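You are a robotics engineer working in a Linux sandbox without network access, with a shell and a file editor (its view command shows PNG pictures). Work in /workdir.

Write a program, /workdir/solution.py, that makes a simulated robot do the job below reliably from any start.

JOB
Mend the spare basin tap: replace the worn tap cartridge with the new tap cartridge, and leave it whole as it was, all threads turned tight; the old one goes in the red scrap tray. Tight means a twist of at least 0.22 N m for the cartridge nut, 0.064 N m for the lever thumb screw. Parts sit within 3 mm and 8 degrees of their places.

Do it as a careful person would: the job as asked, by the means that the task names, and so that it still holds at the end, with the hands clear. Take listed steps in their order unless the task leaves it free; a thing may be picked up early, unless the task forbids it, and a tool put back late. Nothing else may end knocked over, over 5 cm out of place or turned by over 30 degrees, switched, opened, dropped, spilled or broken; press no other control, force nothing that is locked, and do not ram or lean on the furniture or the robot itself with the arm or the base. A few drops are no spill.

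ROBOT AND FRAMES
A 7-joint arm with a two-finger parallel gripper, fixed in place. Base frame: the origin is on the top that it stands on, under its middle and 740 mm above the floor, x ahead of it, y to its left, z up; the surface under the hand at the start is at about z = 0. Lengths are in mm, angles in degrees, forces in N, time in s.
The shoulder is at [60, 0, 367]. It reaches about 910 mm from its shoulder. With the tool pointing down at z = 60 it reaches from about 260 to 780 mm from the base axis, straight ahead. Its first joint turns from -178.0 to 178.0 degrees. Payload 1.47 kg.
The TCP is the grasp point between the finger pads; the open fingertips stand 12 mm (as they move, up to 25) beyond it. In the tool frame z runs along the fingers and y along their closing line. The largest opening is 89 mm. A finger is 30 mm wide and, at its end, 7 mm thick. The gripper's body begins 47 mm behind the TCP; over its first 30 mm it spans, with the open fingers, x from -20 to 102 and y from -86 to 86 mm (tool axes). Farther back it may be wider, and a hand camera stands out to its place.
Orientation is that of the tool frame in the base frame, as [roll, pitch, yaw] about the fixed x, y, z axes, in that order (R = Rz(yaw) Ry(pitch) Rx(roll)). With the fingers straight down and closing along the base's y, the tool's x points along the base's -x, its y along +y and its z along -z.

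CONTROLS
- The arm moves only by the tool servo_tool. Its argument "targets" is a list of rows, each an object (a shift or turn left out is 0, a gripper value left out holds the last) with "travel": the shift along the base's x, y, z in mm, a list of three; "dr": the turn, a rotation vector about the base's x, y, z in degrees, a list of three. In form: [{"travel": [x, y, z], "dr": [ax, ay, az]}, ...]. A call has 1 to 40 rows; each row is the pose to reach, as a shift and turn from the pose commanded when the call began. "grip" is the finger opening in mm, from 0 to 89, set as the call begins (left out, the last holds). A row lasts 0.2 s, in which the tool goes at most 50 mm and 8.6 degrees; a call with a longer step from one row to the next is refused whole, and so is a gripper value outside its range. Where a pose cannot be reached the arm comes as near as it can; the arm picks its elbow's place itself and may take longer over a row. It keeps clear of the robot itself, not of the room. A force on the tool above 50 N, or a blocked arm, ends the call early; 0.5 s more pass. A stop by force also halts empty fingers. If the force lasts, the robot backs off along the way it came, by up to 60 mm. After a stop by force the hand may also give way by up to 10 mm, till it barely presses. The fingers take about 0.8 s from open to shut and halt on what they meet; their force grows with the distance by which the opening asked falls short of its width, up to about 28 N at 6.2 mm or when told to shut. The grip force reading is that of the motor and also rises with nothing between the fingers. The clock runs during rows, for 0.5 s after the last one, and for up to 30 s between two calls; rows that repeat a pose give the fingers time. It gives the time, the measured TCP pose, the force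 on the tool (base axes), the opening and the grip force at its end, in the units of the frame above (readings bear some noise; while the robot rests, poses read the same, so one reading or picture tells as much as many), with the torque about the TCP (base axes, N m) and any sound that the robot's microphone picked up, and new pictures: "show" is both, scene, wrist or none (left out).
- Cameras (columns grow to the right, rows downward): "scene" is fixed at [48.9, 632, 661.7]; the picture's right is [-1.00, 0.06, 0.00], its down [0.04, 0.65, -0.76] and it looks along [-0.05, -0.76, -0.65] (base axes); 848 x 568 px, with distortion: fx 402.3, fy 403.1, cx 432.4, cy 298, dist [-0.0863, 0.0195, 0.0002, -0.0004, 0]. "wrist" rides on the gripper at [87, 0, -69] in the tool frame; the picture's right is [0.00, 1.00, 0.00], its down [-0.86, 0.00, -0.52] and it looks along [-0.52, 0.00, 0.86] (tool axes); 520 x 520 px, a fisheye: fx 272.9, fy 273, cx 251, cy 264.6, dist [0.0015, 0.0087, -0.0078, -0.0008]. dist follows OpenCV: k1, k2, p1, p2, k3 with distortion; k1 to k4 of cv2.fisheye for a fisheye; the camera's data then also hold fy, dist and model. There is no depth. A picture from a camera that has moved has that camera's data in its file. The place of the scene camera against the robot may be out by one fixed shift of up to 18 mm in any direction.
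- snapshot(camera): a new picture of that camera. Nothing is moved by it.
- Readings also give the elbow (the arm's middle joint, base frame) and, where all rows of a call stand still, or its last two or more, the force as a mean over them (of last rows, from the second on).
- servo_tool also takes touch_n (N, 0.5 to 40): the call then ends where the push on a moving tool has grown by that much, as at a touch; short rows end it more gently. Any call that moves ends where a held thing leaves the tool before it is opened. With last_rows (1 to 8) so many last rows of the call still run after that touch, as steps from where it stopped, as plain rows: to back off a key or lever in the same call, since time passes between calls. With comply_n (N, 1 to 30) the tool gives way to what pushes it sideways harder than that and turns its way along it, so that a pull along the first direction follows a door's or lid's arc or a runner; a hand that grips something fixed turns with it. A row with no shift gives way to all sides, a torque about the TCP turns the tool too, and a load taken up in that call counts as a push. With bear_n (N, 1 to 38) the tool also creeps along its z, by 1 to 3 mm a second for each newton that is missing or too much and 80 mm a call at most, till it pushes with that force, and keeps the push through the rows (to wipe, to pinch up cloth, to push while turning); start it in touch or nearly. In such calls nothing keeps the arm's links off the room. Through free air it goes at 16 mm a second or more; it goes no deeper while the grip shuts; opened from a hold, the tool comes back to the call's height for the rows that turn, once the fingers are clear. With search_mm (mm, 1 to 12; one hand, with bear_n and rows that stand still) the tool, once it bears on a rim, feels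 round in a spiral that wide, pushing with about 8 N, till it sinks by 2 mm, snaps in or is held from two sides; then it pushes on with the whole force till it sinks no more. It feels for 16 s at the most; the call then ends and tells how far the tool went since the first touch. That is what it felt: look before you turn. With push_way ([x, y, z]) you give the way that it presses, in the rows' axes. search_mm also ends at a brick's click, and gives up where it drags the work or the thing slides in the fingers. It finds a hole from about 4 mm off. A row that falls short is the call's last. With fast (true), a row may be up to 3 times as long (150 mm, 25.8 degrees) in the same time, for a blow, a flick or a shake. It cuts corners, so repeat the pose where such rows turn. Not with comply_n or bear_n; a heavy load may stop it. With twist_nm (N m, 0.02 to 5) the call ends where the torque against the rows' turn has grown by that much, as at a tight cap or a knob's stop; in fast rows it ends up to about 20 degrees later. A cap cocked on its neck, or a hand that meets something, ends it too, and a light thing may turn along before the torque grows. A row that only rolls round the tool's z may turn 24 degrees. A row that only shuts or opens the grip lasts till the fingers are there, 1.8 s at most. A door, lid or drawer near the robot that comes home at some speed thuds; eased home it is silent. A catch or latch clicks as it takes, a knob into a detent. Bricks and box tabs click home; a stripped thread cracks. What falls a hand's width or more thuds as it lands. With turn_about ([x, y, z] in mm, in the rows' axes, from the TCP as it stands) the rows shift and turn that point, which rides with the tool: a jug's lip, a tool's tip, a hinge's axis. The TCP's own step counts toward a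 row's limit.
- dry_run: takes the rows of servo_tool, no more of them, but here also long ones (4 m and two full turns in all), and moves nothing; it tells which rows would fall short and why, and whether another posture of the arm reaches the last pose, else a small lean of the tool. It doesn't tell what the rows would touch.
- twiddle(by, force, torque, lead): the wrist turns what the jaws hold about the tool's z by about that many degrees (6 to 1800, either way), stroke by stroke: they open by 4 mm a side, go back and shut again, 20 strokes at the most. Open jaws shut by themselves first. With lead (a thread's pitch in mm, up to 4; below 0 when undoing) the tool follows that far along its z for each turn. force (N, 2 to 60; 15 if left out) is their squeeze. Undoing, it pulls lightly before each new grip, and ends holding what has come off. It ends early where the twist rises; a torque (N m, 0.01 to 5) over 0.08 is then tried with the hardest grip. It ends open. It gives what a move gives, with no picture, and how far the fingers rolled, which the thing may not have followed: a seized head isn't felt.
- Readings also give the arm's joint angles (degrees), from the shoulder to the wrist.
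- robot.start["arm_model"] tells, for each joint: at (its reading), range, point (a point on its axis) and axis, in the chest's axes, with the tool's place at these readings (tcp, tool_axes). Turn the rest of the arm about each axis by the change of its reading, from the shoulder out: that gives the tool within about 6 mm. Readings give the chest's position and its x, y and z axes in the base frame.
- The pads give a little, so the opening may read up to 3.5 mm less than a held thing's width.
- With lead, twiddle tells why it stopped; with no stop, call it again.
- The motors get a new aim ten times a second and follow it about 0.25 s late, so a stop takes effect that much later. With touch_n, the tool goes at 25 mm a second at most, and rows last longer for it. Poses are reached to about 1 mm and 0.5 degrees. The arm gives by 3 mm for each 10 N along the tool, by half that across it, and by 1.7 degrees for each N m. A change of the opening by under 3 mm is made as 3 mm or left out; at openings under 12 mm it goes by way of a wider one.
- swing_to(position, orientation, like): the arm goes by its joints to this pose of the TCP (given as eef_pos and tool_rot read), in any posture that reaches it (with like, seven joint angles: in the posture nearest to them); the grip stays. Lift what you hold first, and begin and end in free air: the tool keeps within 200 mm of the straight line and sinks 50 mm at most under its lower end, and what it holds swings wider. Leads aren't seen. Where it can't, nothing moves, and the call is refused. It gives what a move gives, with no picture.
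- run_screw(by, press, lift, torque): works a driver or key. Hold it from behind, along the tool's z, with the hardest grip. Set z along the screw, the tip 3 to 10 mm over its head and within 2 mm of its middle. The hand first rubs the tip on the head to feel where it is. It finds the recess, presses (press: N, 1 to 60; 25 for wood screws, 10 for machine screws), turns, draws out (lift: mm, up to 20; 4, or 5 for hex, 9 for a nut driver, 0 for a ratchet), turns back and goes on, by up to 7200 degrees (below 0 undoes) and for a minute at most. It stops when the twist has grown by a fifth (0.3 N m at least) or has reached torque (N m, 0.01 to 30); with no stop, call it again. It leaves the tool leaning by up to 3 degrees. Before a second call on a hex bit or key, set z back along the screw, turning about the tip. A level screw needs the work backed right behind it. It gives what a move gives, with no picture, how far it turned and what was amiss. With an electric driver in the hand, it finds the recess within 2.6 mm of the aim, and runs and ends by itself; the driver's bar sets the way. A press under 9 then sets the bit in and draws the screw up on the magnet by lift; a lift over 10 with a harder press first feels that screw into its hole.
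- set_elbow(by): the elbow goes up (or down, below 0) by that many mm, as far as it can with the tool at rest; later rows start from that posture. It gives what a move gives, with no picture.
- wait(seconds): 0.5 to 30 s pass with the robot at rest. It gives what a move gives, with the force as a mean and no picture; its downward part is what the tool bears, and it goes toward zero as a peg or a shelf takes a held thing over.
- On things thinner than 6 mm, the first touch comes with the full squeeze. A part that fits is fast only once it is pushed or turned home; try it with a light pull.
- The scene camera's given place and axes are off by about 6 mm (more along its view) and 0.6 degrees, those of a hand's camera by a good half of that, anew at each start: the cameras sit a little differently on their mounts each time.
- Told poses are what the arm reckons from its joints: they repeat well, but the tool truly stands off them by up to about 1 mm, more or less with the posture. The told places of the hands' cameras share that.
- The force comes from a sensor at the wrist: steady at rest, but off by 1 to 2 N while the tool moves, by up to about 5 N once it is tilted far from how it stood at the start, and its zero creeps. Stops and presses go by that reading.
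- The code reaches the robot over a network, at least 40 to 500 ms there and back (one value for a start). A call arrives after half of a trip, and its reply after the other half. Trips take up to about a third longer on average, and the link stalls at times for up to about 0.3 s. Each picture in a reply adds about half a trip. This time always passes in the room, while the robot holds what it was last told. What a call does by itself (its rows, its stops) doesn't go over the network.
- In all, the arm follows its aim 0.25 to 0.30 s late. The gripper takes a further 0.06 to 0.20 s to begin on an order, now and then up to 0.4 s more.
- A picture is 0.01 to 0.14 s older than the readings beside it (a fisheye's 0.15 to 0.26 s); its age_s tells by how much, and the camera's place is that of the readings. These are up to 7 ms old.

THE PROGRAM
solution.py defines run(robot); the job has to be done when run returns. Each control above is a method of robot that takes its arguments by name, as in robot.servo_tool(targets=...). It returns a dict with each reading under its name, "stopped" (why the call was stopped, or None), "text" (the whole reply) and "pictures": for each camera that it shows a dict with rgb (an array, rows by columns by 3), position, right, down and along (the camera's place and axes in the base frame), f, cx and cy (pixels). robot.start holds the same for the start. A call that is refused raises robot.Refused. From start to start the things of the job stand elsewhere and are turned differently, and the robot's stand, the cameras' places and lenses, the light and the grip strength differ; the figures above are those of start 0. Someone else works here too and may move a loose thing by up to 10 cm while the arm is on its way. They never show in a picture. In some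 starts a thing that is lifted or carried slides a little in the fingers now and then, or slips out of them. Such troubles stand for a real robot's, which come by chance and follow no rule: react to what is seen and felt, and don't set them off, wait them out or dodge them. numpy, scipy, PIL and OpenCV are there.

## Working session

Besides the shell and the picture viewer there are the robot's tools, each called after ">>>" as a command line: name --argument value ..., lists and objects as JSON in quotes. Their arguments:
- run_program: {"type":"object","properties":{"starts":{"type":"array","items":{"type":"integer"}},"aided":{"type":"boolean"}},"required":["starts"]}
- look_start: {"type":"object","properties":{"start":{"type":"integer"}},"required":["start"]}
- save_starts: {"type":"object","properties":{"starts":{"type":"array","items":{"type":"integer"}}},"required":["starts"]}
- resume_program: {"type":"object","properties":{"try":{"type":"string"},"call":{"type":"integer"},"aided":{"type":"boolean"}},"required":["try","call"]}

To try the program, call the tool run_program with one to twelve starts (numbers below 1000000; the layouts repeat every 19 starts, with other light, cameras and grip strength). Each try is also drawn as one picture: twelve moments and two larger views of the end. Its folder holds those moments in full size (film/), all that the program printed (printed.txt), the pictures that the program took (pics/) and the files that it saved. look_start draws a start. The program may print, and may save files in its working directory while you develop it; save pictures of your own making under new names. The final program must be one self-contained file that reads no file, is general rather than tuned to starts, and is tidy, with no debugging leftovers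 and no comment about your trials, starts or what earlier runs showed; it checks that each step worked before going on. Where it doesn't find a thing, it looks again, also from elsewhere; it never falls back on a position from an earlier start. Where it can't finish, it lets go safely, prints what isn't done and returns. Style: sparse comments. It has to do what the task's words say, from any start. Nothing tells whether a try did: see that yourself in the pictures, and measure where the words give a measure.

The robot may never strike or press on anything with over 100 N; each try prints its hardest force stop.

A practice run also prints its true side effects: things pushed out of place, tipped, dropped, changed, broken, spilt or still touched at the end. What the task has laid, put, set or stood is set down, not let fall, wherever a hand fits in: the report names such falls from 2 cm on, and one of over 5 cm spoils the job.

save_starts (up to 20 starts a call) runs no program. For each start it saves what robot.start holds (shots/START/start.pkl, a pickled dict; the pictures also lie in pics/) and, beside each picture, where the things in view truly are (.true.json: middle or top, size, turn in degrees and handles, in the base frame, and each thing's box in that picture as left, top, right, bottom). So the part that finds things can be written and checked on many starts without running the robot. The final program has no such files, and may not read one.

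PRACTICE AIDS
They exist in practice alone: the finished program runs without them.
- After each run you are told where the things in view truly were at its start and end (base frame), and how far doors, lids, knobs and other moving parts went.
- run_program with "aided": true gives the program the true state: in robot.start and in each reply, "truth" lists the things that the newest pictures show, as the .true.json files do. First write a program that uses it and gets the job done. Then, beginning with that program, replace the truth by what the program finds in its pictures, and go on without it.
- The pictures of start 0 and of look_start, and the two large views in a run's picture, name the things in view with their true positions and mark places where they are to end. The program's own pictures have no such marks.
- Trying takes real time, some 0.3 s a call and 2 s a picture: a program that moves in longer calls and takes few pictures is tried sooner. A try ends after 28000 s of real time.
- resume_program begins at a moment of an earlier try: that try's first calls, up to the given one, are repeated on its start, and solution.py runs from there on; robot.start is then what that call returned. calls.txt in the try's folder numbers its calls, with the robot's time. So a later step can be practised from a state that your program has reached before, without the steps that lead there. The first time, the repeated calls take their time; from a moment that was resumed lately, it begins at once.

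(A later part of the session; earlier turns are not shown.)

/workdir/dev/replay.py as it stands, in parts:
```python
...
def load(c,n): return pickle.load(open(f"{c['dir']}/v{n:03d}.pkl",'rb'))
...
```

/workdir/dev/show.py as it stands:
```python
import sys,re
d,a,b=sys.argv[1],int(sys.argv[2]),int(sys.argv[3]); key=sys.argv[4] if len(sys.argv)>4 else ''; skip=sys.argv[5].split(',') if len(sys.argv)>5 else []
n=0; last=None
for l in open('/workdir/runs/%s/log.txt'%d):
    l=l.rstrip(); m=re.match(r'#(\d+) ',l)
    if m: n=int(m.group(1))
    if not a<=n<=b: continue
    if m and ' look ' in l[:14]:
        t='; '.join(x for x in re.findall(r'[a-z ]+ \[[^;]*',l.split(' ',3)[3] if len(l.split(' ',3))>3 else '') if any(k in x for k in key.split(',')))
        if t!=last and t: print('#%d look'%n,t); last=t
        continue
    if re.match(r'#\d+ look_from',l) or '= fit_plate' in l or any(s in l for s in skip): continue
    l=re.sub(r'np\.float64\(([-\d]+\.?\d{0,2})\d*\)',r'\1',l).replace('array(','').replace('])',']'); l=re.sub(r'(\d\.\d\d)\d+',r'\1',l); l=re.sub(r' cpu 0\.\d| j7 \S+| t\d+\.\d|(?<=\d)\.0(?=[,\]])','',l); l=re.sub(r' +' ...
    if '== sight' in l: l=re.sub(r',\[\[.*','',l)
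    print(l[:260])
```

```bash
cd /workdir; python3 dev/show.py 021_start78 290 830 "lever" "= quality,fit_pose,travel<,over_tap,feel_top,dry_run,== inspect,free_places,put_down<park<recover p,lower_and_clasp<pick<recover p,recover<fit p,withdraw,release<,{'touch_n': 3}" | sed 's/,Grip(.*//; s/ F\[.*M\[[^]]*\]//' | cut -c1-170 | head -150
```

```text
#290 take<fit p[485,251.6,93.7] r[179.9,0,45] op59.8/0.1
#291 lower_and_clasp<take<fit p[485.2,251.9,84] r[179.9,0,45] op59.8/0.1
#292 touch<lower_and_clasp<take {'touch_n': 4} p[485.2,251.7,38.9] r[179.9,0,45] op59.8/0.0
#293 clasp<lower_and_clasp<take {'grip': 0} p[485.3,251.7,39] r[179.9,0,45] op42.0/27.0
#294 lift<take<fit {'touch_n': 14} p[485.8,251.2,58.6] r[179.9,0,45] op42.0/28.0
#295 lift<take<fit p[484.7,250.9,197] r[180,0,45] op42.0/27.8
DROP lever call 295
#296 lift<take<fit {'grip': 49.0} p[484.8,252,219.7] r[179.9,0,45] op49.3/0.0 ['heard: thud']
#297 lift<take<fit {'grip': 0} p[484.7,252,219.6] r[179.9,0,45] op0.0/22.7
TROUBLE fit ['lever',0] it slipped out of the fingers call 297
#300 look  lever [419,188,23] y135 t175
#304 recover<fit p[568.7,115.7,200.7] r[179.9,0,44.9] op19.9/0.0
 == search ['lever'] [442.13 210.25 35.08] tilt 174 axis 176 x -133.6 cpu 36.8
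#322 pick<recover<fit p[437.9,212,260.4] r[179.8,0,146.1] op88.9/0.1
 == grips ['lever'] [Grip(place=[441.03,210.32,44.63],yaw=226.05,lean=0,lean_after=0,width=42,spare=18.0)
#325 lower_and_clasp<pick<recover p[441.1,211,90] r[-179.9,0.2,46.2] op59.8/0.0
#326 touch<lower_and_clasp<pick {'touch_n': 4} p[441.7,209.9,44.6] r[-179.9,0.1,46.2] op59.8/0.0
#327 clasp<lower_and_clasp<pick {'grip': 0} p[441.6,209.9,44.7] r[-179.9,0.1,46.2] op42.0/27.8
#328 lift<pick<recover {'touch_n': 14} p[441.3,209.8,64.9] r[180,0.1,46.2] op42.0/27.6
#329 lift<pick<recover p[440.7,209.6,220.7] r[180,0.1,46.2] op42.0/28.0
#330 park<recover<fit p[441.9,210,280.3] r[-179.9,0.1,46.2] op42.0/27.4
#333 put_down<park<recover p[477.7,244,105] r[-179.9,0.1,15.3] op42.0/27.8
#335 touch<put_down<park {'touch_n': 2} p[477.9,243.9,44.6] r[-179.8,0.1,15.3] op42.0/27.6 stopped in row 9: touch
#337 put_down<park<recover p[478.4,244.2,99.8] r[179.8,-0.2,15.3] op60.5/0.0
 == put_down [] [478.81 243.28 35.08] tilt 174 axis 145 x -164.6
#340 look  lever [447,236,23] y104 t175
 == search ['lever'] [478.99 243.26 35.33] tilt 173 axis -141 x -166.8 cpu 39.2
#354 pick<recover<fit p[475.2,247.3,260.2] r[179.9,-0.1,147.3] op88.9/0.0
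 == grips ['lever'] [Grip(place=[478.03,242.48,44.9 ],yaw=193.49,lean=0,lean_after=0,width=42,spare=18.0)
#357 lower_and_clasp<pick<recover p[478.1,243.5,90.1] r[179.9,0.2,13.4] op59.8/0.1
#358 touch<lower_and_clasp<pick {'touch_n': 4} p[478.6,242.4,45] r[179.9,0.2,13.4] op59.8/0.0
#359 clasp<lower_and_clasp<pick {'grip': 0} p[478.6,242.5,45.3] r[179.9,0.1,13.4] op42.0/27.8
#360 lift<pick<recover {'touch_n': 14} p[478.4,242.6,64.9] r[179.9,0.1,13.4] op42.0/27.2
#361 lift<pick<recover p[477.8,242.4,220.2] r[179.9,0.1,13.4] op42.0/27.4
#362 park<recover<fit p[478.5,242.7,280.3] r[179.9,0.1,13.4] op42.0/27.5
#365 put_down<park<recover p[512.6,280.7,104.4] r[179.8,-0.1,15.1] op42.0/26.9
#367 touch<put_down<park {'touch_n': 2} p[512.6,281.3,45.4] r[179.8,-0.1,15.1] op42.0/28.0 stopped in row 9: touch
#369 put_down<park<recover p[512.4,280.5,100.4] r[-179.8,0.2,15.1] op60.5/0.0
 == put_down [] [513.54 282.1 35.33] tilt 173 axis -140 x -165.3
#372 look  lever [482,273,23] y105 t175
 == search ['lever'] [513.33 280.23 35.61] tilt 172 axis 159 x -163.0 cpu 36.7
#386 pick<recover<fit p[510,283,259.7] r[-180,-0.1,148.9] op88.9/0.1
 == grips ['lever'] [Grip(place=[512.02,280.74,45.21],yaw=196.52,lean=0,lean_after=0,width=42,spare=18.0)
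#389 lower_and_clasp<pick<recover p[511.8,280.6,90.1] r[-179.9,0.2,16.5] op59.8/0.2
#390 touch<lower_and_clasp<pick {'touch_n': 4} p[512.2,279.8,45.1] r[-179.9,0.1,16.5] op59.8/0.0
#391 clasp<lower_and_clasp<pick {'grip': 0} p[512.2,280,45.1] r[-179.9,0.1,16.5] op42.0/27.8
#392 lift<pick<recover {'touch_n': 14} p[511.3,280.5,65.2] r[-179.9,0.1,16.5] op42.0/27.9
#393 lift<pick<recover p[512,279.4,134.3] r[-179.8,-0.2,16.5] op0.0/16.1 stopped in row 4: the held thing left the tool
TROUBLE fit ['lever',1] it slipped out of the fingers call 393
#396 look  lever [486,270,23] y100 t175
#400 recover<fit p[568.7,116.4,200.3] r[-179.9,-0.1,44.7] op19.9/0.1
 == search ['lever'] [518.39 275.23 35.69] tilt 172 axis -141 x -171.1 cpu 35.8
#418 pick<recover<fit p[516.5,278.4,260.1] r[-180,0,148.2] op88.9/0.0
 == grips ['lever'] [Grip(place=[505.42,272.36,42.29],yaw=369.38,lean=-40,lean_after=76,width=42,spare=18.0)
#421 lower_and_clasp<pick<recover p[505.2,272.5,86.9] r[-180,40,-170.6] op59.8/0.2
#422 touch<lower_and_clasp<pick {'touch_n': 4} p[505.5,272.4,42.4] r[-179.9,40,-170.5] op59.8/0.1
#423 clasp<lower_and_clasp<pick {'grip': 0} p[505.2,272.6,42.6] r[-180,40,-170.5] op42.0/27.7
#424 lift<pick<recover {'touch_n': 14} p[505,272.2,62.7] r[-180,40,-170.5] op42.0/27.6
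#425 lift<pick<recover p[504.9,272.1,219.7] r[-180,40,-170.6] op42.0/28.0
#426 park<recover<fit p[505.2,272.1,280.1] r[-180,40,-170.5] op42.0/27.1
TROUBLE fit ['lever',2] there is no free place for it on the board call 435
 == put_down [] [518.46 275.27 35.69] tilt 172 axis -141 x -171.1
#481 look  lever [486,269,23] y99 t175
 == search ['lever'] [518.79 273.61 35.24] tilt 173 axis 166 x -169.7 cpu 37.0
#495 pick<recover<fit p[516,276.3,259.7] r[-179.9,-0.1,147.9] op88.9/0.0
 == grips ['lever'] [Grip(place=[517.64,273.88,44.81],yaw=189.97,lean=0,lean_after=0,width=42,spare=18.0)
#498 lower_and_clasp<pick<recover p[517,274.8,90] r[-179.8,0,9.9] op59.8/0.0
#499 touch<lower_and_clasp<pick {'touch_n': 4} p[517.3,274.1,44.4] r[-179.9,0,9.8] op59.8/0.1
#500 clasp<lower_and_clasp<pick {'grip': 0} p[517.6,273.9,44.5] r[-179.8,-0.1,9.9] op42.0/27.4
#501 lift<pick<recover {'touch_n': 14} p[517.8,273.7,64.7] r[-179.9,-0.1,9.9] op42.0/27.8
#502 lift<pick<recover p[518,273.9,220.1] r[-179.8,0,9.9] op42.0/27.8
#503 park<recover<fit p[517.5,274.3,279.9] r[-179.9,-0.1,9.9] op42.0/28.0
#506 put_down<park<recover p[462.7,301.3,104.5] r[-180,-0.3,44.9] op42.0/27.6
#508 touch<put_down<park {'touch_n': 2} p[462.8,301,44.7] r[-179.9,-0.3,44.9] op42.0/27.5 stopped in row 9: touch
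#510 put_down<park<recover p[462.4,300.9,99.6] r[180,0.2,44.9] op60.5/0.0
 == put_down [] [463.91 301.44 35.24] tilt 173 axis -158 x -134.6
#514 look  lever [441,279,23] y134 t175
 == search ['lever'] [463.84 302.24 34.54] tilt 176 axis -123 x -135.6 cpu 39.1
#528 pick<recover<fit p[462,302.5,260.2] r[179.8,0.5,153.2] op88.9/0.0
 == grips ['lever'] [Grip(place=[463.41,301.57,44.07],yaw=224.43,lean=0,lean_after=0,width=42,spare=18.0)
#531 lower_and_clasp<pick<recover p[462.6,302,88.5] r[179.9,0.2,44.5] op59.8/0.1
#532 touch<lower_and_clasp<pick {'touch_n': 4} p[463,301.4,44] r[179.9,0.1,44.4] op59.8/0.1
#533 clasp<lower_and_clasp<pick {'grip': 0} p[462.9,301.4,44] r[179.9,0,44.4] op42.0/27.6
#534 lift<pick<recover {'touch_n': 14} p[463.5,301.7,63.9] r[179.9,0,44.4] op42.0/27.5
#535 lift<pick<recover p[463,301.8,156.3] r[179.7,0.2,44.4] op7.3/2.0 stopped in row 5: the held thing left the tool
TROUBLE fit ['lever',3] it slipped out of the fingers call 535
#538 look  lever [457,289,23] y125 t175
#542 recover<fit p[568,116.5,199.9] r[180,0,45.3] op19.9/0.1
 == search ['lever'] [484.3 307.3 35.66] tilt 172 axis -131 x -146.2 cpu 42.6
#560 pick<recover<fit p[482.1,309.3,260.2] r[-179.8,0,152.6] op88.5/0.1
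 == grips ['lever'] [Grip(place=[483.36,306.23,45.25],yaw=214.06,lean=0,lean_after=0,width=42,spare=18.0)
#563 lower_and_clasp<pick<recover p[482.9,306.3,89.9] r[-180,0.2,34.3] op59.5/0.0
#564 touch<lower_and_clasp<pick {'touch_n': 4} p[483.3,306.4,45.3] r[-180,0.1,34.3] op59.5/0.1
#565 clasp<lower_and_clasp<pick {'grip': 0} p[483.3,306.2,45.2] r[179.9,0.1,34.3] op42.0/27.7
#566 lift<pick<recover {'touch_n': 14} p[483.3,306.3,65.6] r[-180,0,34.3] op42.0/28.1
#567 lift<pick<recover p[483.2,305.6,220.6] r[179.9,0,34.3] op42.0/28.5
#568 park<recover<fit p[483.2,306.4,280.2] r[179.9,0,34.3] op42.0/28.4
#571 put_down<park<recover p[428.4,179.9,104.8] r[-179.7,0.1,15.2] op42.0/28.1
#573 touch<put_down<park {'touch_n': 2} p[429.5,179.9,45.2] r[-179.8,0,15.2] op42.0/27.8 stopped in row 9: touch
#575 put_down<park<recover p[428.9,180.1,99.7] r[179.9,-0.1,15.1] op60.5/0.0
 == put_down [] [430.73 180.61 35.66] tilt 172 axis -150 x -165.2
#578 look  lever [399,172,23] y105 t175
 == search ['lever'] [431.05 179.2 36.39] tilt 170 axis 151 x -162.4 cpu 45.2
#592 pick<recover<fit p[426.8,181.6,260.2] r[179.6,0,142.8] op88.9/0.1
 == grips ['lever'] [Grip(place=[429.42,180.09,46.05],yaw=196.68,lean=0,lean_after=0,width=42,spare=18.0)
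#595 lower_and_clasp<pick<recover p[429.4,180.3,91.4] r[179.7,0.2,16.6] op59.8/0.2
#596 touch<lower_and_clasp<pick {'touch_n': 4} p[428.8,180,45.7] r[179.7,0.1,16.6] op59.8/0.0
#597 clasp<lower_and_clasp<pick {'grip': 0} p[428.7,180,45.7] r[179.7,0.1,16.6] op42.0/27.4
#598 lift<pick<recover {'touch_n': 14} p[429,179.8,66.7] r[179.7,0.1,16.6] op42.0/27.6
#599 lift<pick<recover p[429.2,180.2,220.6] r[179.7,0.1,16.6] op42.0/26.9
#600 park<recover<fit p[428.6,180.1,280.2] r[179.7,0.1,16.6] op42.0/27.6
#603 put_down<park<recover p[469.7,251.2,105.6] r[179.7,0.1,14.9] op42.0/27.5
#605 touch<put_down<park {'touch_n': 2} p[470.4,251.4,45.8] r[179.7,0.1,14.9] op42.0/27.5 stopped in row 9: touch
#607 put_down<park<recover p[469.9,251.4,100.9] r[-180,-0.3,14.9] op60.5/0.1
 == put_down [] [472.01 250.46 36.39] tilt 170 axis 150 x -164.0
#610 look  lever [441,244,23] y103 t175
 == search ['lever'] [473. 250.96 35.35] tilt 173 axis -149 x -167.1 cpu 41.9
#624 pick<recover<fit p[470.8,253,260.1] r[179.9,0.1,148.3] op88.9/0.1
 == grips ['lever'] [Grip(place=[471.92,250.32,44.92],yaw=193.18,lean=0,lean_after=0,width=42,spare=18.0)
#627 lower_and_clasp<pick<recover p[471.7,250.2,89.3] r[-179.9,-0.2,13.2] op59.8/0.0
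#628 touch<lower_and_clasp<pick {'touch_n': 4} p[471.7,250,44.9] r[-179.8,-0.1,13.3] op59.8/0.1
#629 clasp<lower_and_clasp<pick {'grip': 0} p[471.6,250.1,45.1] r[-179.8,-0.2,13.3] op42.0/27.5
#630 lift<pick<recover {'touch_n': 14} p[471.5,250.3,64.6] r[-179.8,-0.2,13.3] op42.0/27.7
#631 lift<pick<recover p[471.1,250.6,220.1] r[-179.8,-0.2,13.3] op42.0/27.7
#632 park<recover<fit p[471.9,249.9,279.9] r[-179.8,-0.2,13.3] op42.0/28.4
#635 put_down<park<recover p[489.4,359,104.7] r[-179.7,-0.2,45.4] op42.0/28.0
#637 touch<put_down<park {'touch_n': 2} p[489,358.9,45.3] r[-179.7,0,45.4] op42.0/28.0 stopped in row 9: touch
#639 put_down<park<recover p[489.5,357.9,100.8] r[179.8,-0.1,45.4] op60.5/0.1
 == put_down [] [489.57 360.01 35.35] tilt 173 axis -117 x -135.1
#643 look  lever [467,336,23] y134 t175
 == search ['lever'] [490.48 358.54 34.87] tilt 175 axis -129 x -136.1 cpu 40.8
#657 pick<recover<fit p[488.8,360,260] r[179.9,0.1,156.3] op88.9/0.0
 == grips ['lever'] [Grip(place=[489.86,357.78,44.41],yaw=223.95,lean=0,lean_after=0,width=42,spare=18.0)
#660 lower_and_clasp<pick<recover p[490.5,357.1,89] r[179.7,0,43.9] op59.8/0.0
#661 touch<lower_and_clasp<pick {'touch_n': 4} p[489.8,356.8,44.6] r[179.7,-0.1,43.9] op59.8/0.1
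#662 clasp<lower_and_clasp<pick {'grip': 0} p[489.8,356.9,44.7] r[179.7,-0.1,43.9] op42.0/27.6
#663 lift<pick<recover {'touch_n': 14} p[490.1,357,64.5] r[179.7,-0.1,43.9] op42.0/28.4
#664 lift<pick<recover p[490.4,356.4,220.4] r[179.7,-0.1,43.9] op42.0/27.7
#665 park<recover<fit p[490.6,357.5,280.2] r[179.7,-0.1,43.9] op42.0/28.1
#668 put_down<park<recover p[689,-70.5,104.3] r[179.8,-0.3,-15.2] op42.0/28.1
#670 touch<put_down<park {'touch_n': 2} p[688.8,-71.2,44.5] r[179.8,-0.2,-15.2] op42.0/27.7 stopped in row 9: touch
#672 put_down<park<recover p[688.7,-70.8,99.3] r[-180,0.2,-15.2] op60.5/0.1
 == put_down [] [689.77 -71.34 34.87] tilt 175 axis 172 x 165.0
#675 look  lever [659,-63,23] y74 t175
 == search ['lever'] [690.18 -72.69 36.2 ] tilt 170 axis -177 x 163.4 cpu 44.3
#689 pick<recover<fit p[690.9,-74.8,258.9] r[179.9,-0.1,113.7] op88.9/0.1
 == grips ['lever'] [Grip(place=[688.43,-72.78,45.84],yaw=163.89,lean=0,lean_after=0,width=42,spare=18.0)
#692 lower_and_clasp<pick<recover p[688.5,-72.2,91.1] r[-179.9,0.4,-15.9] op59.8/0.1
#693 touch<lower_and_clasp<pick {'touch_n': 4} p[688.8,-72.2,45.8] r[-179.9,0.4,-15.9] op59.8/0.0
#694 clasp<lower_and_clasp<pick {'grip': 0} p[688.3,-72.6,46.4] r[-179.9,0.2,-16] op42.0/27.9
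```

```bash
cd /workdir; grep " look " runs/021_start75/log.txt | sed -E 's/^(#[0-9]+) .*(screw \[[^;]*).*/\1 \2/' | grep screw | cut -c1-60 | uniq -f1 | head; echo; grep -h -A12 "== topple" runs/017*/log.txt runs/021*/log.txt | grep -o "== topple.*\|lever \[[^;]*" | uniq | head -30; echo; python3 dev/show.py 021_start82 85 275 "lever" "= quality,fit_pose,over_tap,feel_top,dry_run,free_places,put_down<park<recover p,recover<fit p,withdraw,release<,{'touch_n': 3}" | sed 's/,Grip(.*//' | cut -c1-230 | head -60
```

```text
#2 screw [520,485,172] y180 t0
#75 screw [377,553,22] y126 t0
#155 screw [1011,755,-736] y-168 t0

== topple [] None cpu 0.0
lever [841,-40,23] y-5 t175
== topple [] None cpu 0.0
lever [676,122,30] y-53 t3
== topple [] None cpu 0.0
lever [402,-81,23] y-151 t87

#85 travel<take_off<remove p[604.4,-60.8,219.6] r[-180,0.3,44.7] F[0.1,0,0.1] M[0,0.02,0] op60.5/0.0
#86 lower_and_clasp<take_off<remove p[604.9,-60.9,218.1] r[-179.9,0.3,44.7] F[0.2,0.1,0.1] M[-0.01,0.04,0.01] op60.1/0.0
#87 touch<lower_and_clasp<take_off {'touch_n': 4} p[604.6,-60.7,173.1] r[-179.9,0.3,44.8] F[0.3,0.1,0.3] M[-0.01,0.04,0] op60.5/0.1
#88 clasp<lower_and_clasp<take_off {'grip': 0} p[604,-60.5,172.9] r[-179.8,0.4,44.8] F[-3.7,1.3,1.5] M[-0.03,-0.01,-0.03] op42.1/27.6
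#89 lift<take_off<remove {'touch_n': 14} p[605.2,-61,193.6] r[-179.8,0.4,44.8] F[0.2,0,-1] M[-0.01,0.05,0] op42.1/27.5 ['heard: pop']
#90 lift<take_off<remove p[604.7,-61.4,219.4] r[-179.8,0.3,44.8] F[0.2,0.1,-1.2] M[-0.03,0.04,0] op42.1/27.7
#91 travel<park<remove p[499.3,-18.8,219.2] r[-179.8,0.3,44.8] F[0.3,0.2,-0.9] M[-0.05,0.05,0] op42.1/27.5
DROP lever call 91
#92 travel<park<remove {'grip': 49.1} p[465.1,-5.4,219.5] r[-179.8,0.3,44.8] F[0.3,0.1,0.1] M[-0.02,0.06,0] op49.1/0.0 ['heard: thud']
#93 travel<park<remove {'grip': 0} p[465.1,-5.5,219.4] r[-179.8,0.3,44.8] F[0.4,0.2,0.1] M[-0.03,0.06,0.01] op0.0/22.4
TROUBLE remove ['lever',0] it slipped out of the fingers call 93
#96 look  lever [402,-81,23] y-151 t87
#100 recover<remove p[605.5,-59.9,199.9] r[-180,-0.1,44.5] F[0,0.1,0.2] M[-0.03,0.01,0] op19.9/0.1
 == inspect ['lever'] (0.09,'[423.52 -85.12 36.1 ] tilt 86 axis 29 x -59.8') cpu 36.6
 == inspect ['lever'] (0.08,'[285.28 38.3 33.85] tilt 92 axis 49 x 139.6') cpu 35.9
 == inspect ['lever'] (0.08,'[423.94 -85.81 34.09] tilt 84 axis 29 x -59.5') cpu 39.4
 == inspect ['lever'] (0.09,'[422.73 -85.77 39.64] tilt 90 axis 31 x -58.8') cpu 37.0
TROUBLE remove ['lever',1] it is not in sight call 138
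#145 recover<remove p[604.4,-59.6,199] r[180,-0.4,44.3] F[0.3,0.2,0.3] M[-0.03,0.05,0] op20.3/0.0
 == inspect ['lever'] (0.09,'[440.21 -72.75 32.95] tilt 91 axis -145 x 124.5') cpu 33.6
 == inspect ['lever'] (0.08,'[434.69 -75.78 32.79] tilt 82 axis -153 x 118.9') cpu 29.9
 == inspect ['lever'] (0.08,'[422.13 -84.23 34.98] tilt 87 axis 29 x -60.0') cpu 33.3
 == inspect ['lever'] (0.08,'[422.84 -85.68 32.21] tilt 86 axis 31 x -58.5') cpu 32.9
TROUBLE remove ['lever',2] it is not in sight call 183
#190 recover<remove p[605.3,-57.9,199.4] r[-179.9,-0.1,44.8] F[0.5,0.6,0.5] M[-0.11,0.07,0] op19.9/0.1
 == inspect ['lever'] (0.08,'[424.04 -85.59 32.79] tilt 86 axis 30 x -59.7') cpu 34.0
 == inspect ['lever'] (0.09,'[423.07 -85.34 38.72] tilt 90 axis 31 x -59.1') cpu 31.7
 == inspect ['lever'] (0.09,'[423.7 -85.58 41.26] tilt 89 axis 29 x -60.4') cpu 32.0
 == inspect ['lever'] (0.14,'[366.31 -97.67 20.79] tilt 82 axis -130 x -38.1') cpu 32.1
 == search ['lever'] [366.31 -97.67 20.79] tilt 82 axis -130 x -38.1 cpu 163.0
#229 travel<topple<recover {'grip': 15} p[336.3,-133,219.1] r[179.9,-0.1,49.8] F[1,0.3,0.5] M[-0.05,0.15,0.01] op14.8/0.1
#230 topple<recover<remove p[337.3,-132.8,134.9] r[-179.7,0,49.8] F[1.2,0.3,0.7] M[-0.05,0.17,0] op14.8/0.2 stopped in row 3: the force on the tool passed its limit at 50 N (the readings are from after the stop)
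 == topple [] None
 == inspect ['lever'] (0.09,'[423.49 -86.31 37.43] tilt 87 axis 30 x -59.6') cpu 30.7
 == inspect ['lever'] (0.08,'[435.95 -76.6 32.78] tilt 82 axis -152 x 119.2') cpu 31.0
 == inspect ['lever'] (0.08,'[422.73 -85.25 36.19] tilt 88 axis 29 x -60.3') cpu 31.5
 == inspect ['lever'] (0.07,'[603.93 202.43 34.5 ] tilt 92 axis -140 x 129.3') cpu 32.6
TROUBLE remove ['lever',3] it is not in sight call 269
```

```bash
cd /workdir; cat > dev/pv.py <<'E'
import sys,pickle,cv2,numpy as np
out,d=sys.argv[1:3]; ims=[np.asarray(pickle.load(open('/workdir/runs/%s/v%03d.pkl'%(d,int(n)),'rb'))['pic']['rgb'],np.uint8) for n in sys.argv[3:]]
while len(ims)%3: ims.append(ims[0]*0)
cv2.imwrite('/workdir/pics/'+out,np.vstack([np.hstack(ims[i:i+3]) for i in range(0,len(ims),3)])[...,::-1])
E
grep -n "look" runs/021_start82/log.txt | sed -n '28,52p' | cut -c1-60 | grep "look look"; ls runs/021_start82/v1[01]* | tr '\n' ' '; python3 dev/pv.py a.png 021_start82 $(ls runs/021_start82/v1[012]* | sed -n '1,9p' | sed 's/.*v//; s/.pkl//'); python3 dev/show.py 021_start75 146 156 "screw,nut" "" | cut -c1-220
```

```text
135:#109 look look<look_from<survey new c [454,80,45] y21 t0
137:#111 look look<look_from<survey new c [454,80,45] y21 t0
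147:#113 look look<look_from<inspect new c [454,80,45] y21 t
149:#115 look look<look_from<inspect new c [454,80,45] y21 t
151:#117 look look<look_from<inspect new c [454,80,45] y21 t
159:#120 look look<look_from<inspect new c [454,80,45] y21 t
161:#122 look look<look_from<inspect new c [454,80,45] y21 t
163:#124 look look<look_from<inspect new c [454,80,45] y21 t
171:#127 look look<look_from<inspect new c [454,80,45] y21 t
173:#129 look look<look_from<inspect new c [454,80,45] y21 t
175:#131 look look<look_from<inspect new c [454,80,45] y21 t
runs/021_start82/v104.pkl runs/021_start82/v107.pkl runs/021_start82/v109.pkl runs/021_start82/v111.pkl runs/021_start82/v113.pkl runs/021_start82/v115.pkl runs/021_start82/v117.pkl #155 look  c nut [323,572,25] y3 t180;  screw [1011,755,-736] y-168 t0
```

View /workdir/pics/a.png

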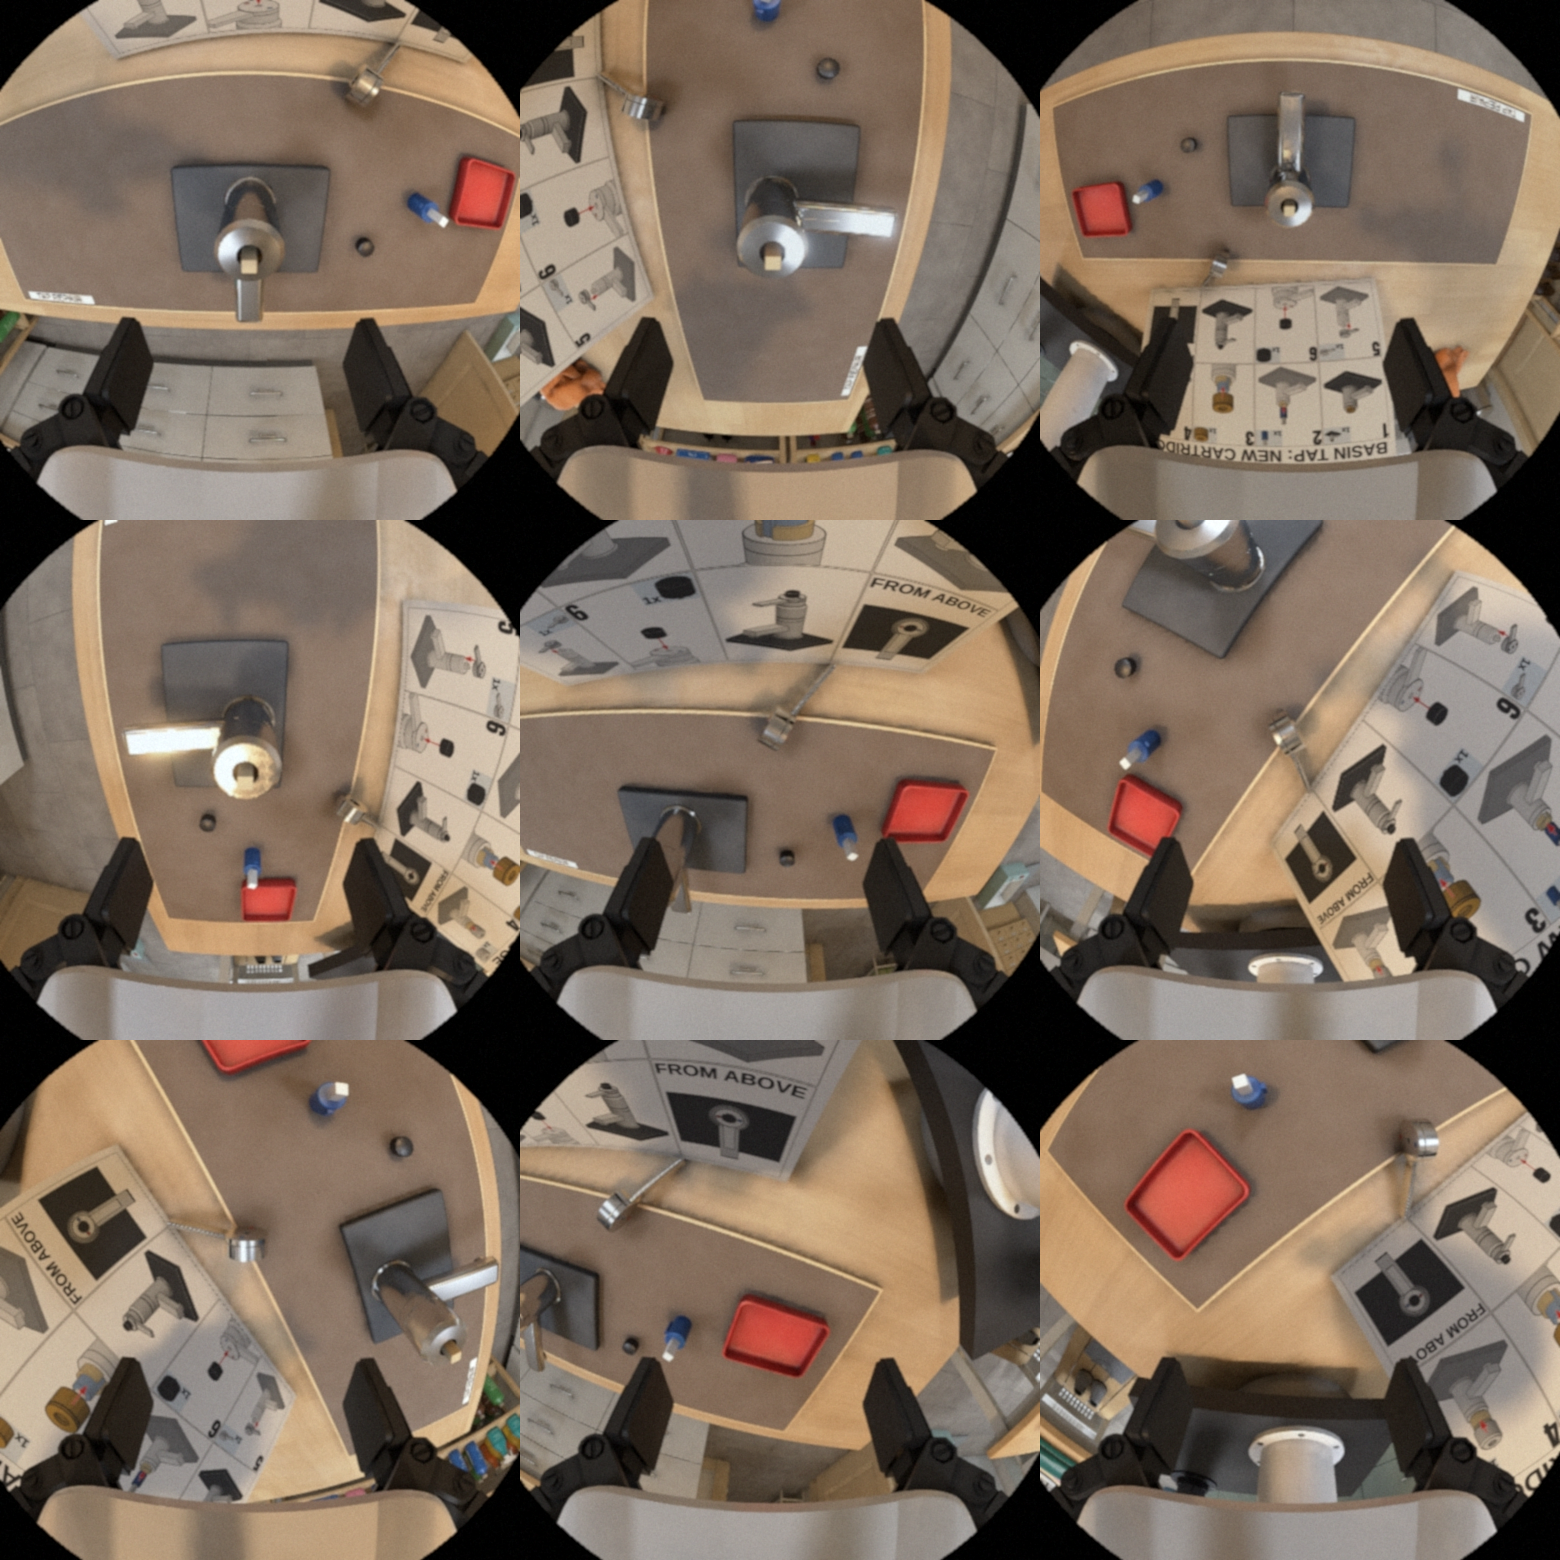

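```bash
cd /workdir; S="= quality,fit_pose,travel<,over_tap,feel_top,dry_run,== inspect,free_places,put_down<park<recover p,lower_and_clasp<pick<recover p,recover<fit p,recover<remove p,withdraw,release<,{'touch_n': 3},lift<"; python3 dev/show.py 021_start77 103 300 "dome" "$S" | sed 's/,Grip(.*//; s/ F\[.*M\[[^]]*\]//' | cut -c1-170 | head -40; echo; python3 dev/show.py 021_start80 468 1010 "lever" "$S,clasp<,touch<" | sed 's/,Grip(.*//; s/ F\[.*M\[[^]]*\]//' | cut -c1-170 | head -80
```

```text
DROP dome call 104
TROUBLE remove ['dome',0] it slipped out of the fingers call 106
#109 look  dome [512,380,37] y-25 t90
#113 recover<remove p[604.7,80.8,177.8] r[-180,-0.1,45] op20.0/0.1
 == search ['dome'] [521.39 395.75 36. ] tilt 90 axis -115 x -129.8 cpu 40.4
#152 pick<recover<remove p[511.9,381.8,259] r[179.9,-0.3,156.7] op88.5/0.1
 == grips ['dome'] [Grip(place=[506.58,364.03,52. ],yaw=-115.03,lean=50,lean_after=-40,width=48,spare=18.0)
#155 lower_and_clasp<pick<recover p[511.6,361.6,138] r[177.2,-49.7,67.6] op65.5/0.0 stopped in row 5: the arm was blocked (forearm on something outside) ['the forearm lea
#156 touch<lower_and_clasp<pick {'touch_n': 4} p[514.9,359.3,108.5] r[175.9,-49.2,68.8] op65.5/0.0 stopped in row 9: the arm was blocked (forearm on something outside) ['
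#157 lower_and_clasp<pick<recover p[515,359,109.9] r[179.9,-50.1,66.9] op65.5/0.0 ['hardest press of base,trunk or arm so far: 57 N']
TROUBLE remove ['dome',1] the fingers meet something call 157
 == search ['dome'] [521.58 395.5 36. ] tilt 90 axis -115 x -123.7 cpu 43.7
#196 pick<recover<remove p[462.6,319.7,260.1] r[179.8,-0.1,154.5] op88.5/0.1 ['hardest press of base,trunk or arm so far: 57 N']
 == grips ['dome'] [Grip(place=[502.35,354.82,45. ],yaw=-115.28,lean=45,lean_after=-45,width=48,spare=18.0)
#199 lower_and_clasp<pick<recover p[505.9,353,174] r[178.3,-44.8,66] op65.5/0.0 stopped in row 5: the arm was blocked (forearm on something outside) ['the forearm leant o
#200 touch<lower_and_clasp<pick {'touch_n': 4} p[507.9,351.6,126.3] r[177,-44.4,67.3] op65.5/0.0 stopped in row 12: the arm was blocked (forearm on something outside) ['t
#201 lower_and_clasp<pick<recover p[507.9,351.5,127] r[179.7,-45,66.2] op65.5/0.1 ['hardest press of base,trunk or arm so far: 57 N']
TROUBLE remove ['dome',2] the fingers meet something call 201
 == search ['dome'] [521.17 395.85 36. ] tilt 90 axis -115 x -116.6 cpu 39.2
#240 pick<recover<remove p[462.1,319.2,259.8] r[179.9,-0.2,154.6] op88.5/0.1 ['hardest press of base,trunk or arm so far: 57 N']
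 == grips ['dome'] [Grip(place=[509.85,371.34,56. ],yaw=65.20,lean=-25,lean_after=65,width=48,spare=18.0)
#249 lower_and_clasp<pick<recover p[506.4,363.9,96.7] r[179.9,-49.8,65.3] op65.5/0.0 ['the forearm leant on something,up to 4 N','hardest press of base,trunk or arm so fa
#250 touch<lower_and_clasp<pick {'touch_n': 4} p[507.3,364.3,51.8] r[179.9,-49.8,65.3] op65.5/0.0 ['the forearm leant on something,up to 6 N','hardest press of base,trunk
#251 clasp<lower_and_clasp<pick {'grip': 0} p[507.1,364.4,51.7] r[179.9,-49.8,65.3] op48.8/27.4 ['hardest press of base,trunk or arm so far: 57 N']
#254 park<recover<remove p[506.3,364.3,279.5] r[179.9,-49.7,65.3] op48.8/27.2 ['hardest press of base,trunk or arm so far: 57 N']
#261 put_down<park<recover p[308.7,297.5,107] r[-179.9,39.9,134.9] op48.8/27.6 ['hardest press of base,trunk or arm so far: 57 N']
#263 touch<put_down<park {'touch_n': 2} p[308.7,297.2,48.1] r[-179.9,39.9,134.9] op48.8/27.9 stopped in row 8: touch ['hardest press of base,trunk or arm so far: 57 N']
#265 put_down<park<recover p[309,297.2,103] r[-179.9,39.9,134.9] op66.8/0.0 ['hardest press of base,trunk or arm so far: 57 N']
 == put_down [] [319.99 285.86 12. ] tilt 0 axis 134 x -45.1
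#269 look  dome [320,287,32] y118 t0
 == search ['dome'] [319.92 285.21 12. ] tilt 0 axis 0 x 90.0 cpu 15.4
 == recover ['dome'] None cpu 56.5
 == remove ['dome'] None cpu 56.5
#286 lower_and_clasp<take_off<remove p[604.2,80.4,185.5] r[-179.9,0.2,44.8] op58.8/0.1 ['hardest press of base,trunk or arm so far: 57 N']
#287 touch<lower_and_clasp<take_off {'touch_n': 4} p[604.9,80.1,140.3] r[-179.9,0.2,44.8] op58.8/0.1 ['hardest press of base,trunk or arm so far: 57 N']
#288 clasp<lower_and_clasp<take_off {'grip': 0} p[604.5,81.3,140.6] r[-179.9,0.2,44.9] op40.8/27.5 ['hardest press of base,trunk or arm so far: 57 N']
#290 comes_away<unscrew<take_off {'touch_n': 5} p[604.5,81.3,140.6] r[-179.9,0.2,44.9] op40.8/27.6 stopped in row 3: touch ['hardest press of base,trunk or arm so far: 57
#291 unscrew<take_off<remove {'grip': 55} p[604.4,79.9,140.6] r[180,-0.2,44.9] op54.5/0.1 ['hardest press of base,trunk or arm so far: 57 N']
#292 unscrew<take_off<remove {'fast': True} p[604.2,80.3,140.3] r[179.8,-0.1,-110.5] op54.5/0.1 ['hardest press of base,trunk or arm so far: 57 N']
#293 unscrew<take_off<remove {'fast': True} p[604.3,79.7,141] r[179.8,-0.2,-132.6] op54.5/0.0 ['hardest press of base,trunk or arm so far: 57 N']

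 == take ['lever'] True
DROP lever call 468
TROUBLE fit ['lever',0] it slipped out of the fingers call 470
#473 look  lever [495,-47,22] y167 t176
#477 recover<fit p[569.4,46.9,199.3] r[180,-0.2,45.6] op20.0/0.1
 == search ['lever'] [502.42 -12.17 35.48] tilt 173 axis -86 x -103.7 cpu 36.5
#495 pick<recover<fit p[501.7,-14.5,259.5] r[179.9,-0.2,118.5] op88.8/0.1
 == grips ['lever'] [Grip(place=[504.39,-5.71,46.07],yaw=436.52,lean=-5,lean_after=-5,width=42,spare=18.0)
#505 park<recover<fit p[501.5,-15.7,279.9] r[-179.9,-0.2,76.9] op42.0/27.7
#508 put_down<park<recover p[434.3,111.2,105] r[180,-0.3,15.5] op42.0/27.1
#512 put_down<park<recover p[434.2,111.7,100.4] r[-179.7,0.1,15.2] op60.4/0.1
 == put_down [] [437.65 113.04 35.48] tilt 173 axis -147 x -165.1
#515 look  lever [403,103,23] y106 t175
 == search ['lever'] [436.25 113.76 35.19] tilt 174 axis -150 x -164.8 cpu 37.3
#529 pick<recover<fit p[431.9,115.4,259.4] r[179.8,0,135] op88.8/0.0
 == grips ['lever'] [Grip(place=[435.25,113.18,44.75],yaw=195.36,lean=0,lean_after=0,width=42,spare=18.0)
#537 park<recover<fit p[434.7,113.3,280.1] r[180,0.1,15.5] op42.0/27.2
#540 put_down<park<recover p[464.2,154.8,104.2] r[179.9,0.1,15.4] op42.0/27.4
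#544 put_down<park<recover p[463.3,155.3,99.1] r[180,0.1,15.3] op60.4/0.1
 == put_down [] [464.3 155.48 35.19] tilt 174 axis -150 x -165.1
#547 look  lever [431,145,23] y106 t175
 == search ['lever'] [463.69 157.03 35.76] tilt 172 axis -168 x -163.2 cpu 39.6
#561 pick<recover<fit p[460.2,158.6,259.1] r[179.9,-0.1,139] op88.8/0.0
 == grips ['lever'] [Grip(place=[462.24,156.73,45.36],yaw=196.67,lean=0,lean_after=0,width=42,spare=18.0)
#569 park<recover<fit p[462.6,156.6,279.5] r[-180,-0.2,16.6] op42.0/27.3
#572 put_down<park<recover p[505.4,197.9,104.2] r[179.8,0.1,15] op42.0/27.4
#576 put_down<park<recover p[505.2,198.2,100.1] r[-179.7,-0.2,15] op60.4/0.0
 == put_down [] [506.76 199.37 35.76] tilt 172 axis -170 x -164.8
#579 look  lever [473,190,23] y105 t175
 == search ['lever'] [506.22 200.99 35.43] tilt 173 axis -149 x -164.8 cpu 40.1
#593 pick<recover<fit p[503.9,202,260.4] r[179.9,0,142] op88.8/0.1
 == grips ['lever'] [Grip(place=[505.11,200.32,45.01],yaw=195.41,lean=0,lean_after=0,width=42,spare=18.0)
#601 park<recover<fit p[505,199.7,279.7] r[-179.8,-0.2,15.5] op42.0/27.8
#604 put_down<park<recover p[548.3,226.6,105] r[-179.9,-0.2,15] op42.0/27.8
#608 put_down<park<recover p[546.7,226.8,100] r[-179.9,0,15.1] op60.4/0.2
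 == put_down [] [548.31 227.67 35.43] tilt 173 axis -149 x -165.1
#611 look  lever [515,217,23] y106 t175
 == search ['lever'] [548.35 229.17 35.65] tilt 172 axis -140 x -164.9 cpu 41.0
#625 pick<recover<fit p[546.1,230.3,259.8] r[179.8,-0.1,142.8] op88.8/0.0
 == grips ['lever'] [Grip(place=[535.69,225.06,40.25],yaw=195.45,lean=65,lean_after=-51,width=42,spare=18.0)
#635 park<recover<fit p[547.1,228.1,279.4] r[180,-0.2,15.6] op42.0/28.1
#638 put_down<park<recover p[505,253.9,104.5] r[-179.8,-0.1,15.1] op42.0/27.1
#642 put_down<park<recover p[504.1,254.6,99.5] r[179.8,-0.4,15.2] op60.4/0.1
 == put_down [] [505.49 255.91 35.65] tilt 172 axis -140 x -165.3
#645 look  lever [473,244,23] y108 t175
 == search ['lever'] [505.13 256.95 35.31] tilt 173 axis 171 x -161.0 cpu 40.2
#659 pick<recover<fit p[501.9,258,259.6] r[179.8,-0.2,147.3] op88.8/0.1
 == grips ['lever'] [Grip(place=[503.92,257.14,44.88],yaw=198.71,lean=0,lean_after=0,width=42,spare=18.0)
#667 park<recover<fit p[503.9,256.7,279.7] r[180,-0.3,18.8] op42.0/27.7
#670 put_down<park<recover p[463.8,154.5,104.1] r[179.9,-0.2,15.2] op42.0/27.0
#674 put_down<park<recover p[463.5,154.5,99.1] r[179.9,-0.3,15.2] op60.4/0.1
 == put_down [] [465. 154.73 35.31] tilt 173 axis 167 x -164.6
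TROUBLE fit ['lever',1] it could not be stood upright call 674
#677 look  lever [431,145,23] y105 t175
 == search ['lever'] [464.04 156.65 35.6 ] tilt 172 axis -119 x -166.9 cpu 39.9
#691 pick<recover<fit p[460.6,157.4,259.6] r[179.8,0.1,138.9] op88.8/0.1
 == grips ['lever'] [Grip(place=[463.37,155.42,45.19],yaw=193.56,lean=0,lean_after=0,width=42,spare=18.0)
#699 park<recover<fit p[463.6,154.5,280] r[180,0.2,13.5] op42.0/27.9
#702 put_down<park<recover p[429.6,104.2,105.1] r[179.9,0.1,14.9] op42.0/27.8
#706 put_down<park<recover p[429.1,104,99.2] r[180,0,14.9] op60.4/0.1
 == put_down [] [429.33 105.94 35.6 ] tilt 172 axis -117 x -165.4
#709 look  lever [396,95,23] y106 t175
 == search ['lever'] [429.11 106.39 34.95] tilt 174 axis -131 x -164.3 cpu 42.8
#723 pick<recover<fit p[425.6,108.1,259.2] r[-180,-0.1,134.2] op88.8/0.0
 == grips ['lever'] [Grip(place=[428.43,105.62,44.5 ],yaw=195.93,lean=0,lean_after=0,width=42,spare=18.0)
#731 park<recover<fit p[428.8,105.5,280.1] r[179.9,-0.2,16.2] op42.0/27.5
#734 put_down<park<recover p[505.7,198.9,103.6] r[-180,-0.1,15.4] op42.0/27.6
#738 put_down<park<recover p[505.5,198,98.9] r[-180,-0.2,15.3] op60.4/0.0
 == put_down [] [507.09 199.16 34.95] tilt 174 axis -132 x -165.1
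#741 look  lever [474,189,23] y106 t175
 == search ['lever'] [506.4 199.96 35.49] tilt 173 axis -139 x -164.9 cpu 44.1
#755 pick<recover<fit p[503.5,200.6,259.6] r[179.6,0,141.7] op88.8/0.1
 == grips ['lever'] [Grip(place=[505.4 ,199.08,45.07],yaw=195.42,lean=0,lean_after=0,width=42,spare=18.0)
#763 park<recover<fit p[505,198.5,279.1] r[179.8,0.1,15.6] op42.0/27.6
#766 put_down<park<recover p[454.6,232.9,105.1] r[-180,0,45.1] op42.0/27.7
#770 put_down<park<recover p[454.5,232.4,99.6] r[-180,0,45.1] op60.4/0.0
 == put_down [] [455.13 233.76 35.49] tilt 173 axis -109 x -135.2
#774 look  lever [432,209,23] y136 t175
 == search ['lever'] [455.97 234.47 35.13] tilt 174 axis -130 x -134.7 cpu 45.1
#788 pick<recover<fit p[453.2,234.2,259.5] r[180,0.1,147.4] op88.8/0.1
```

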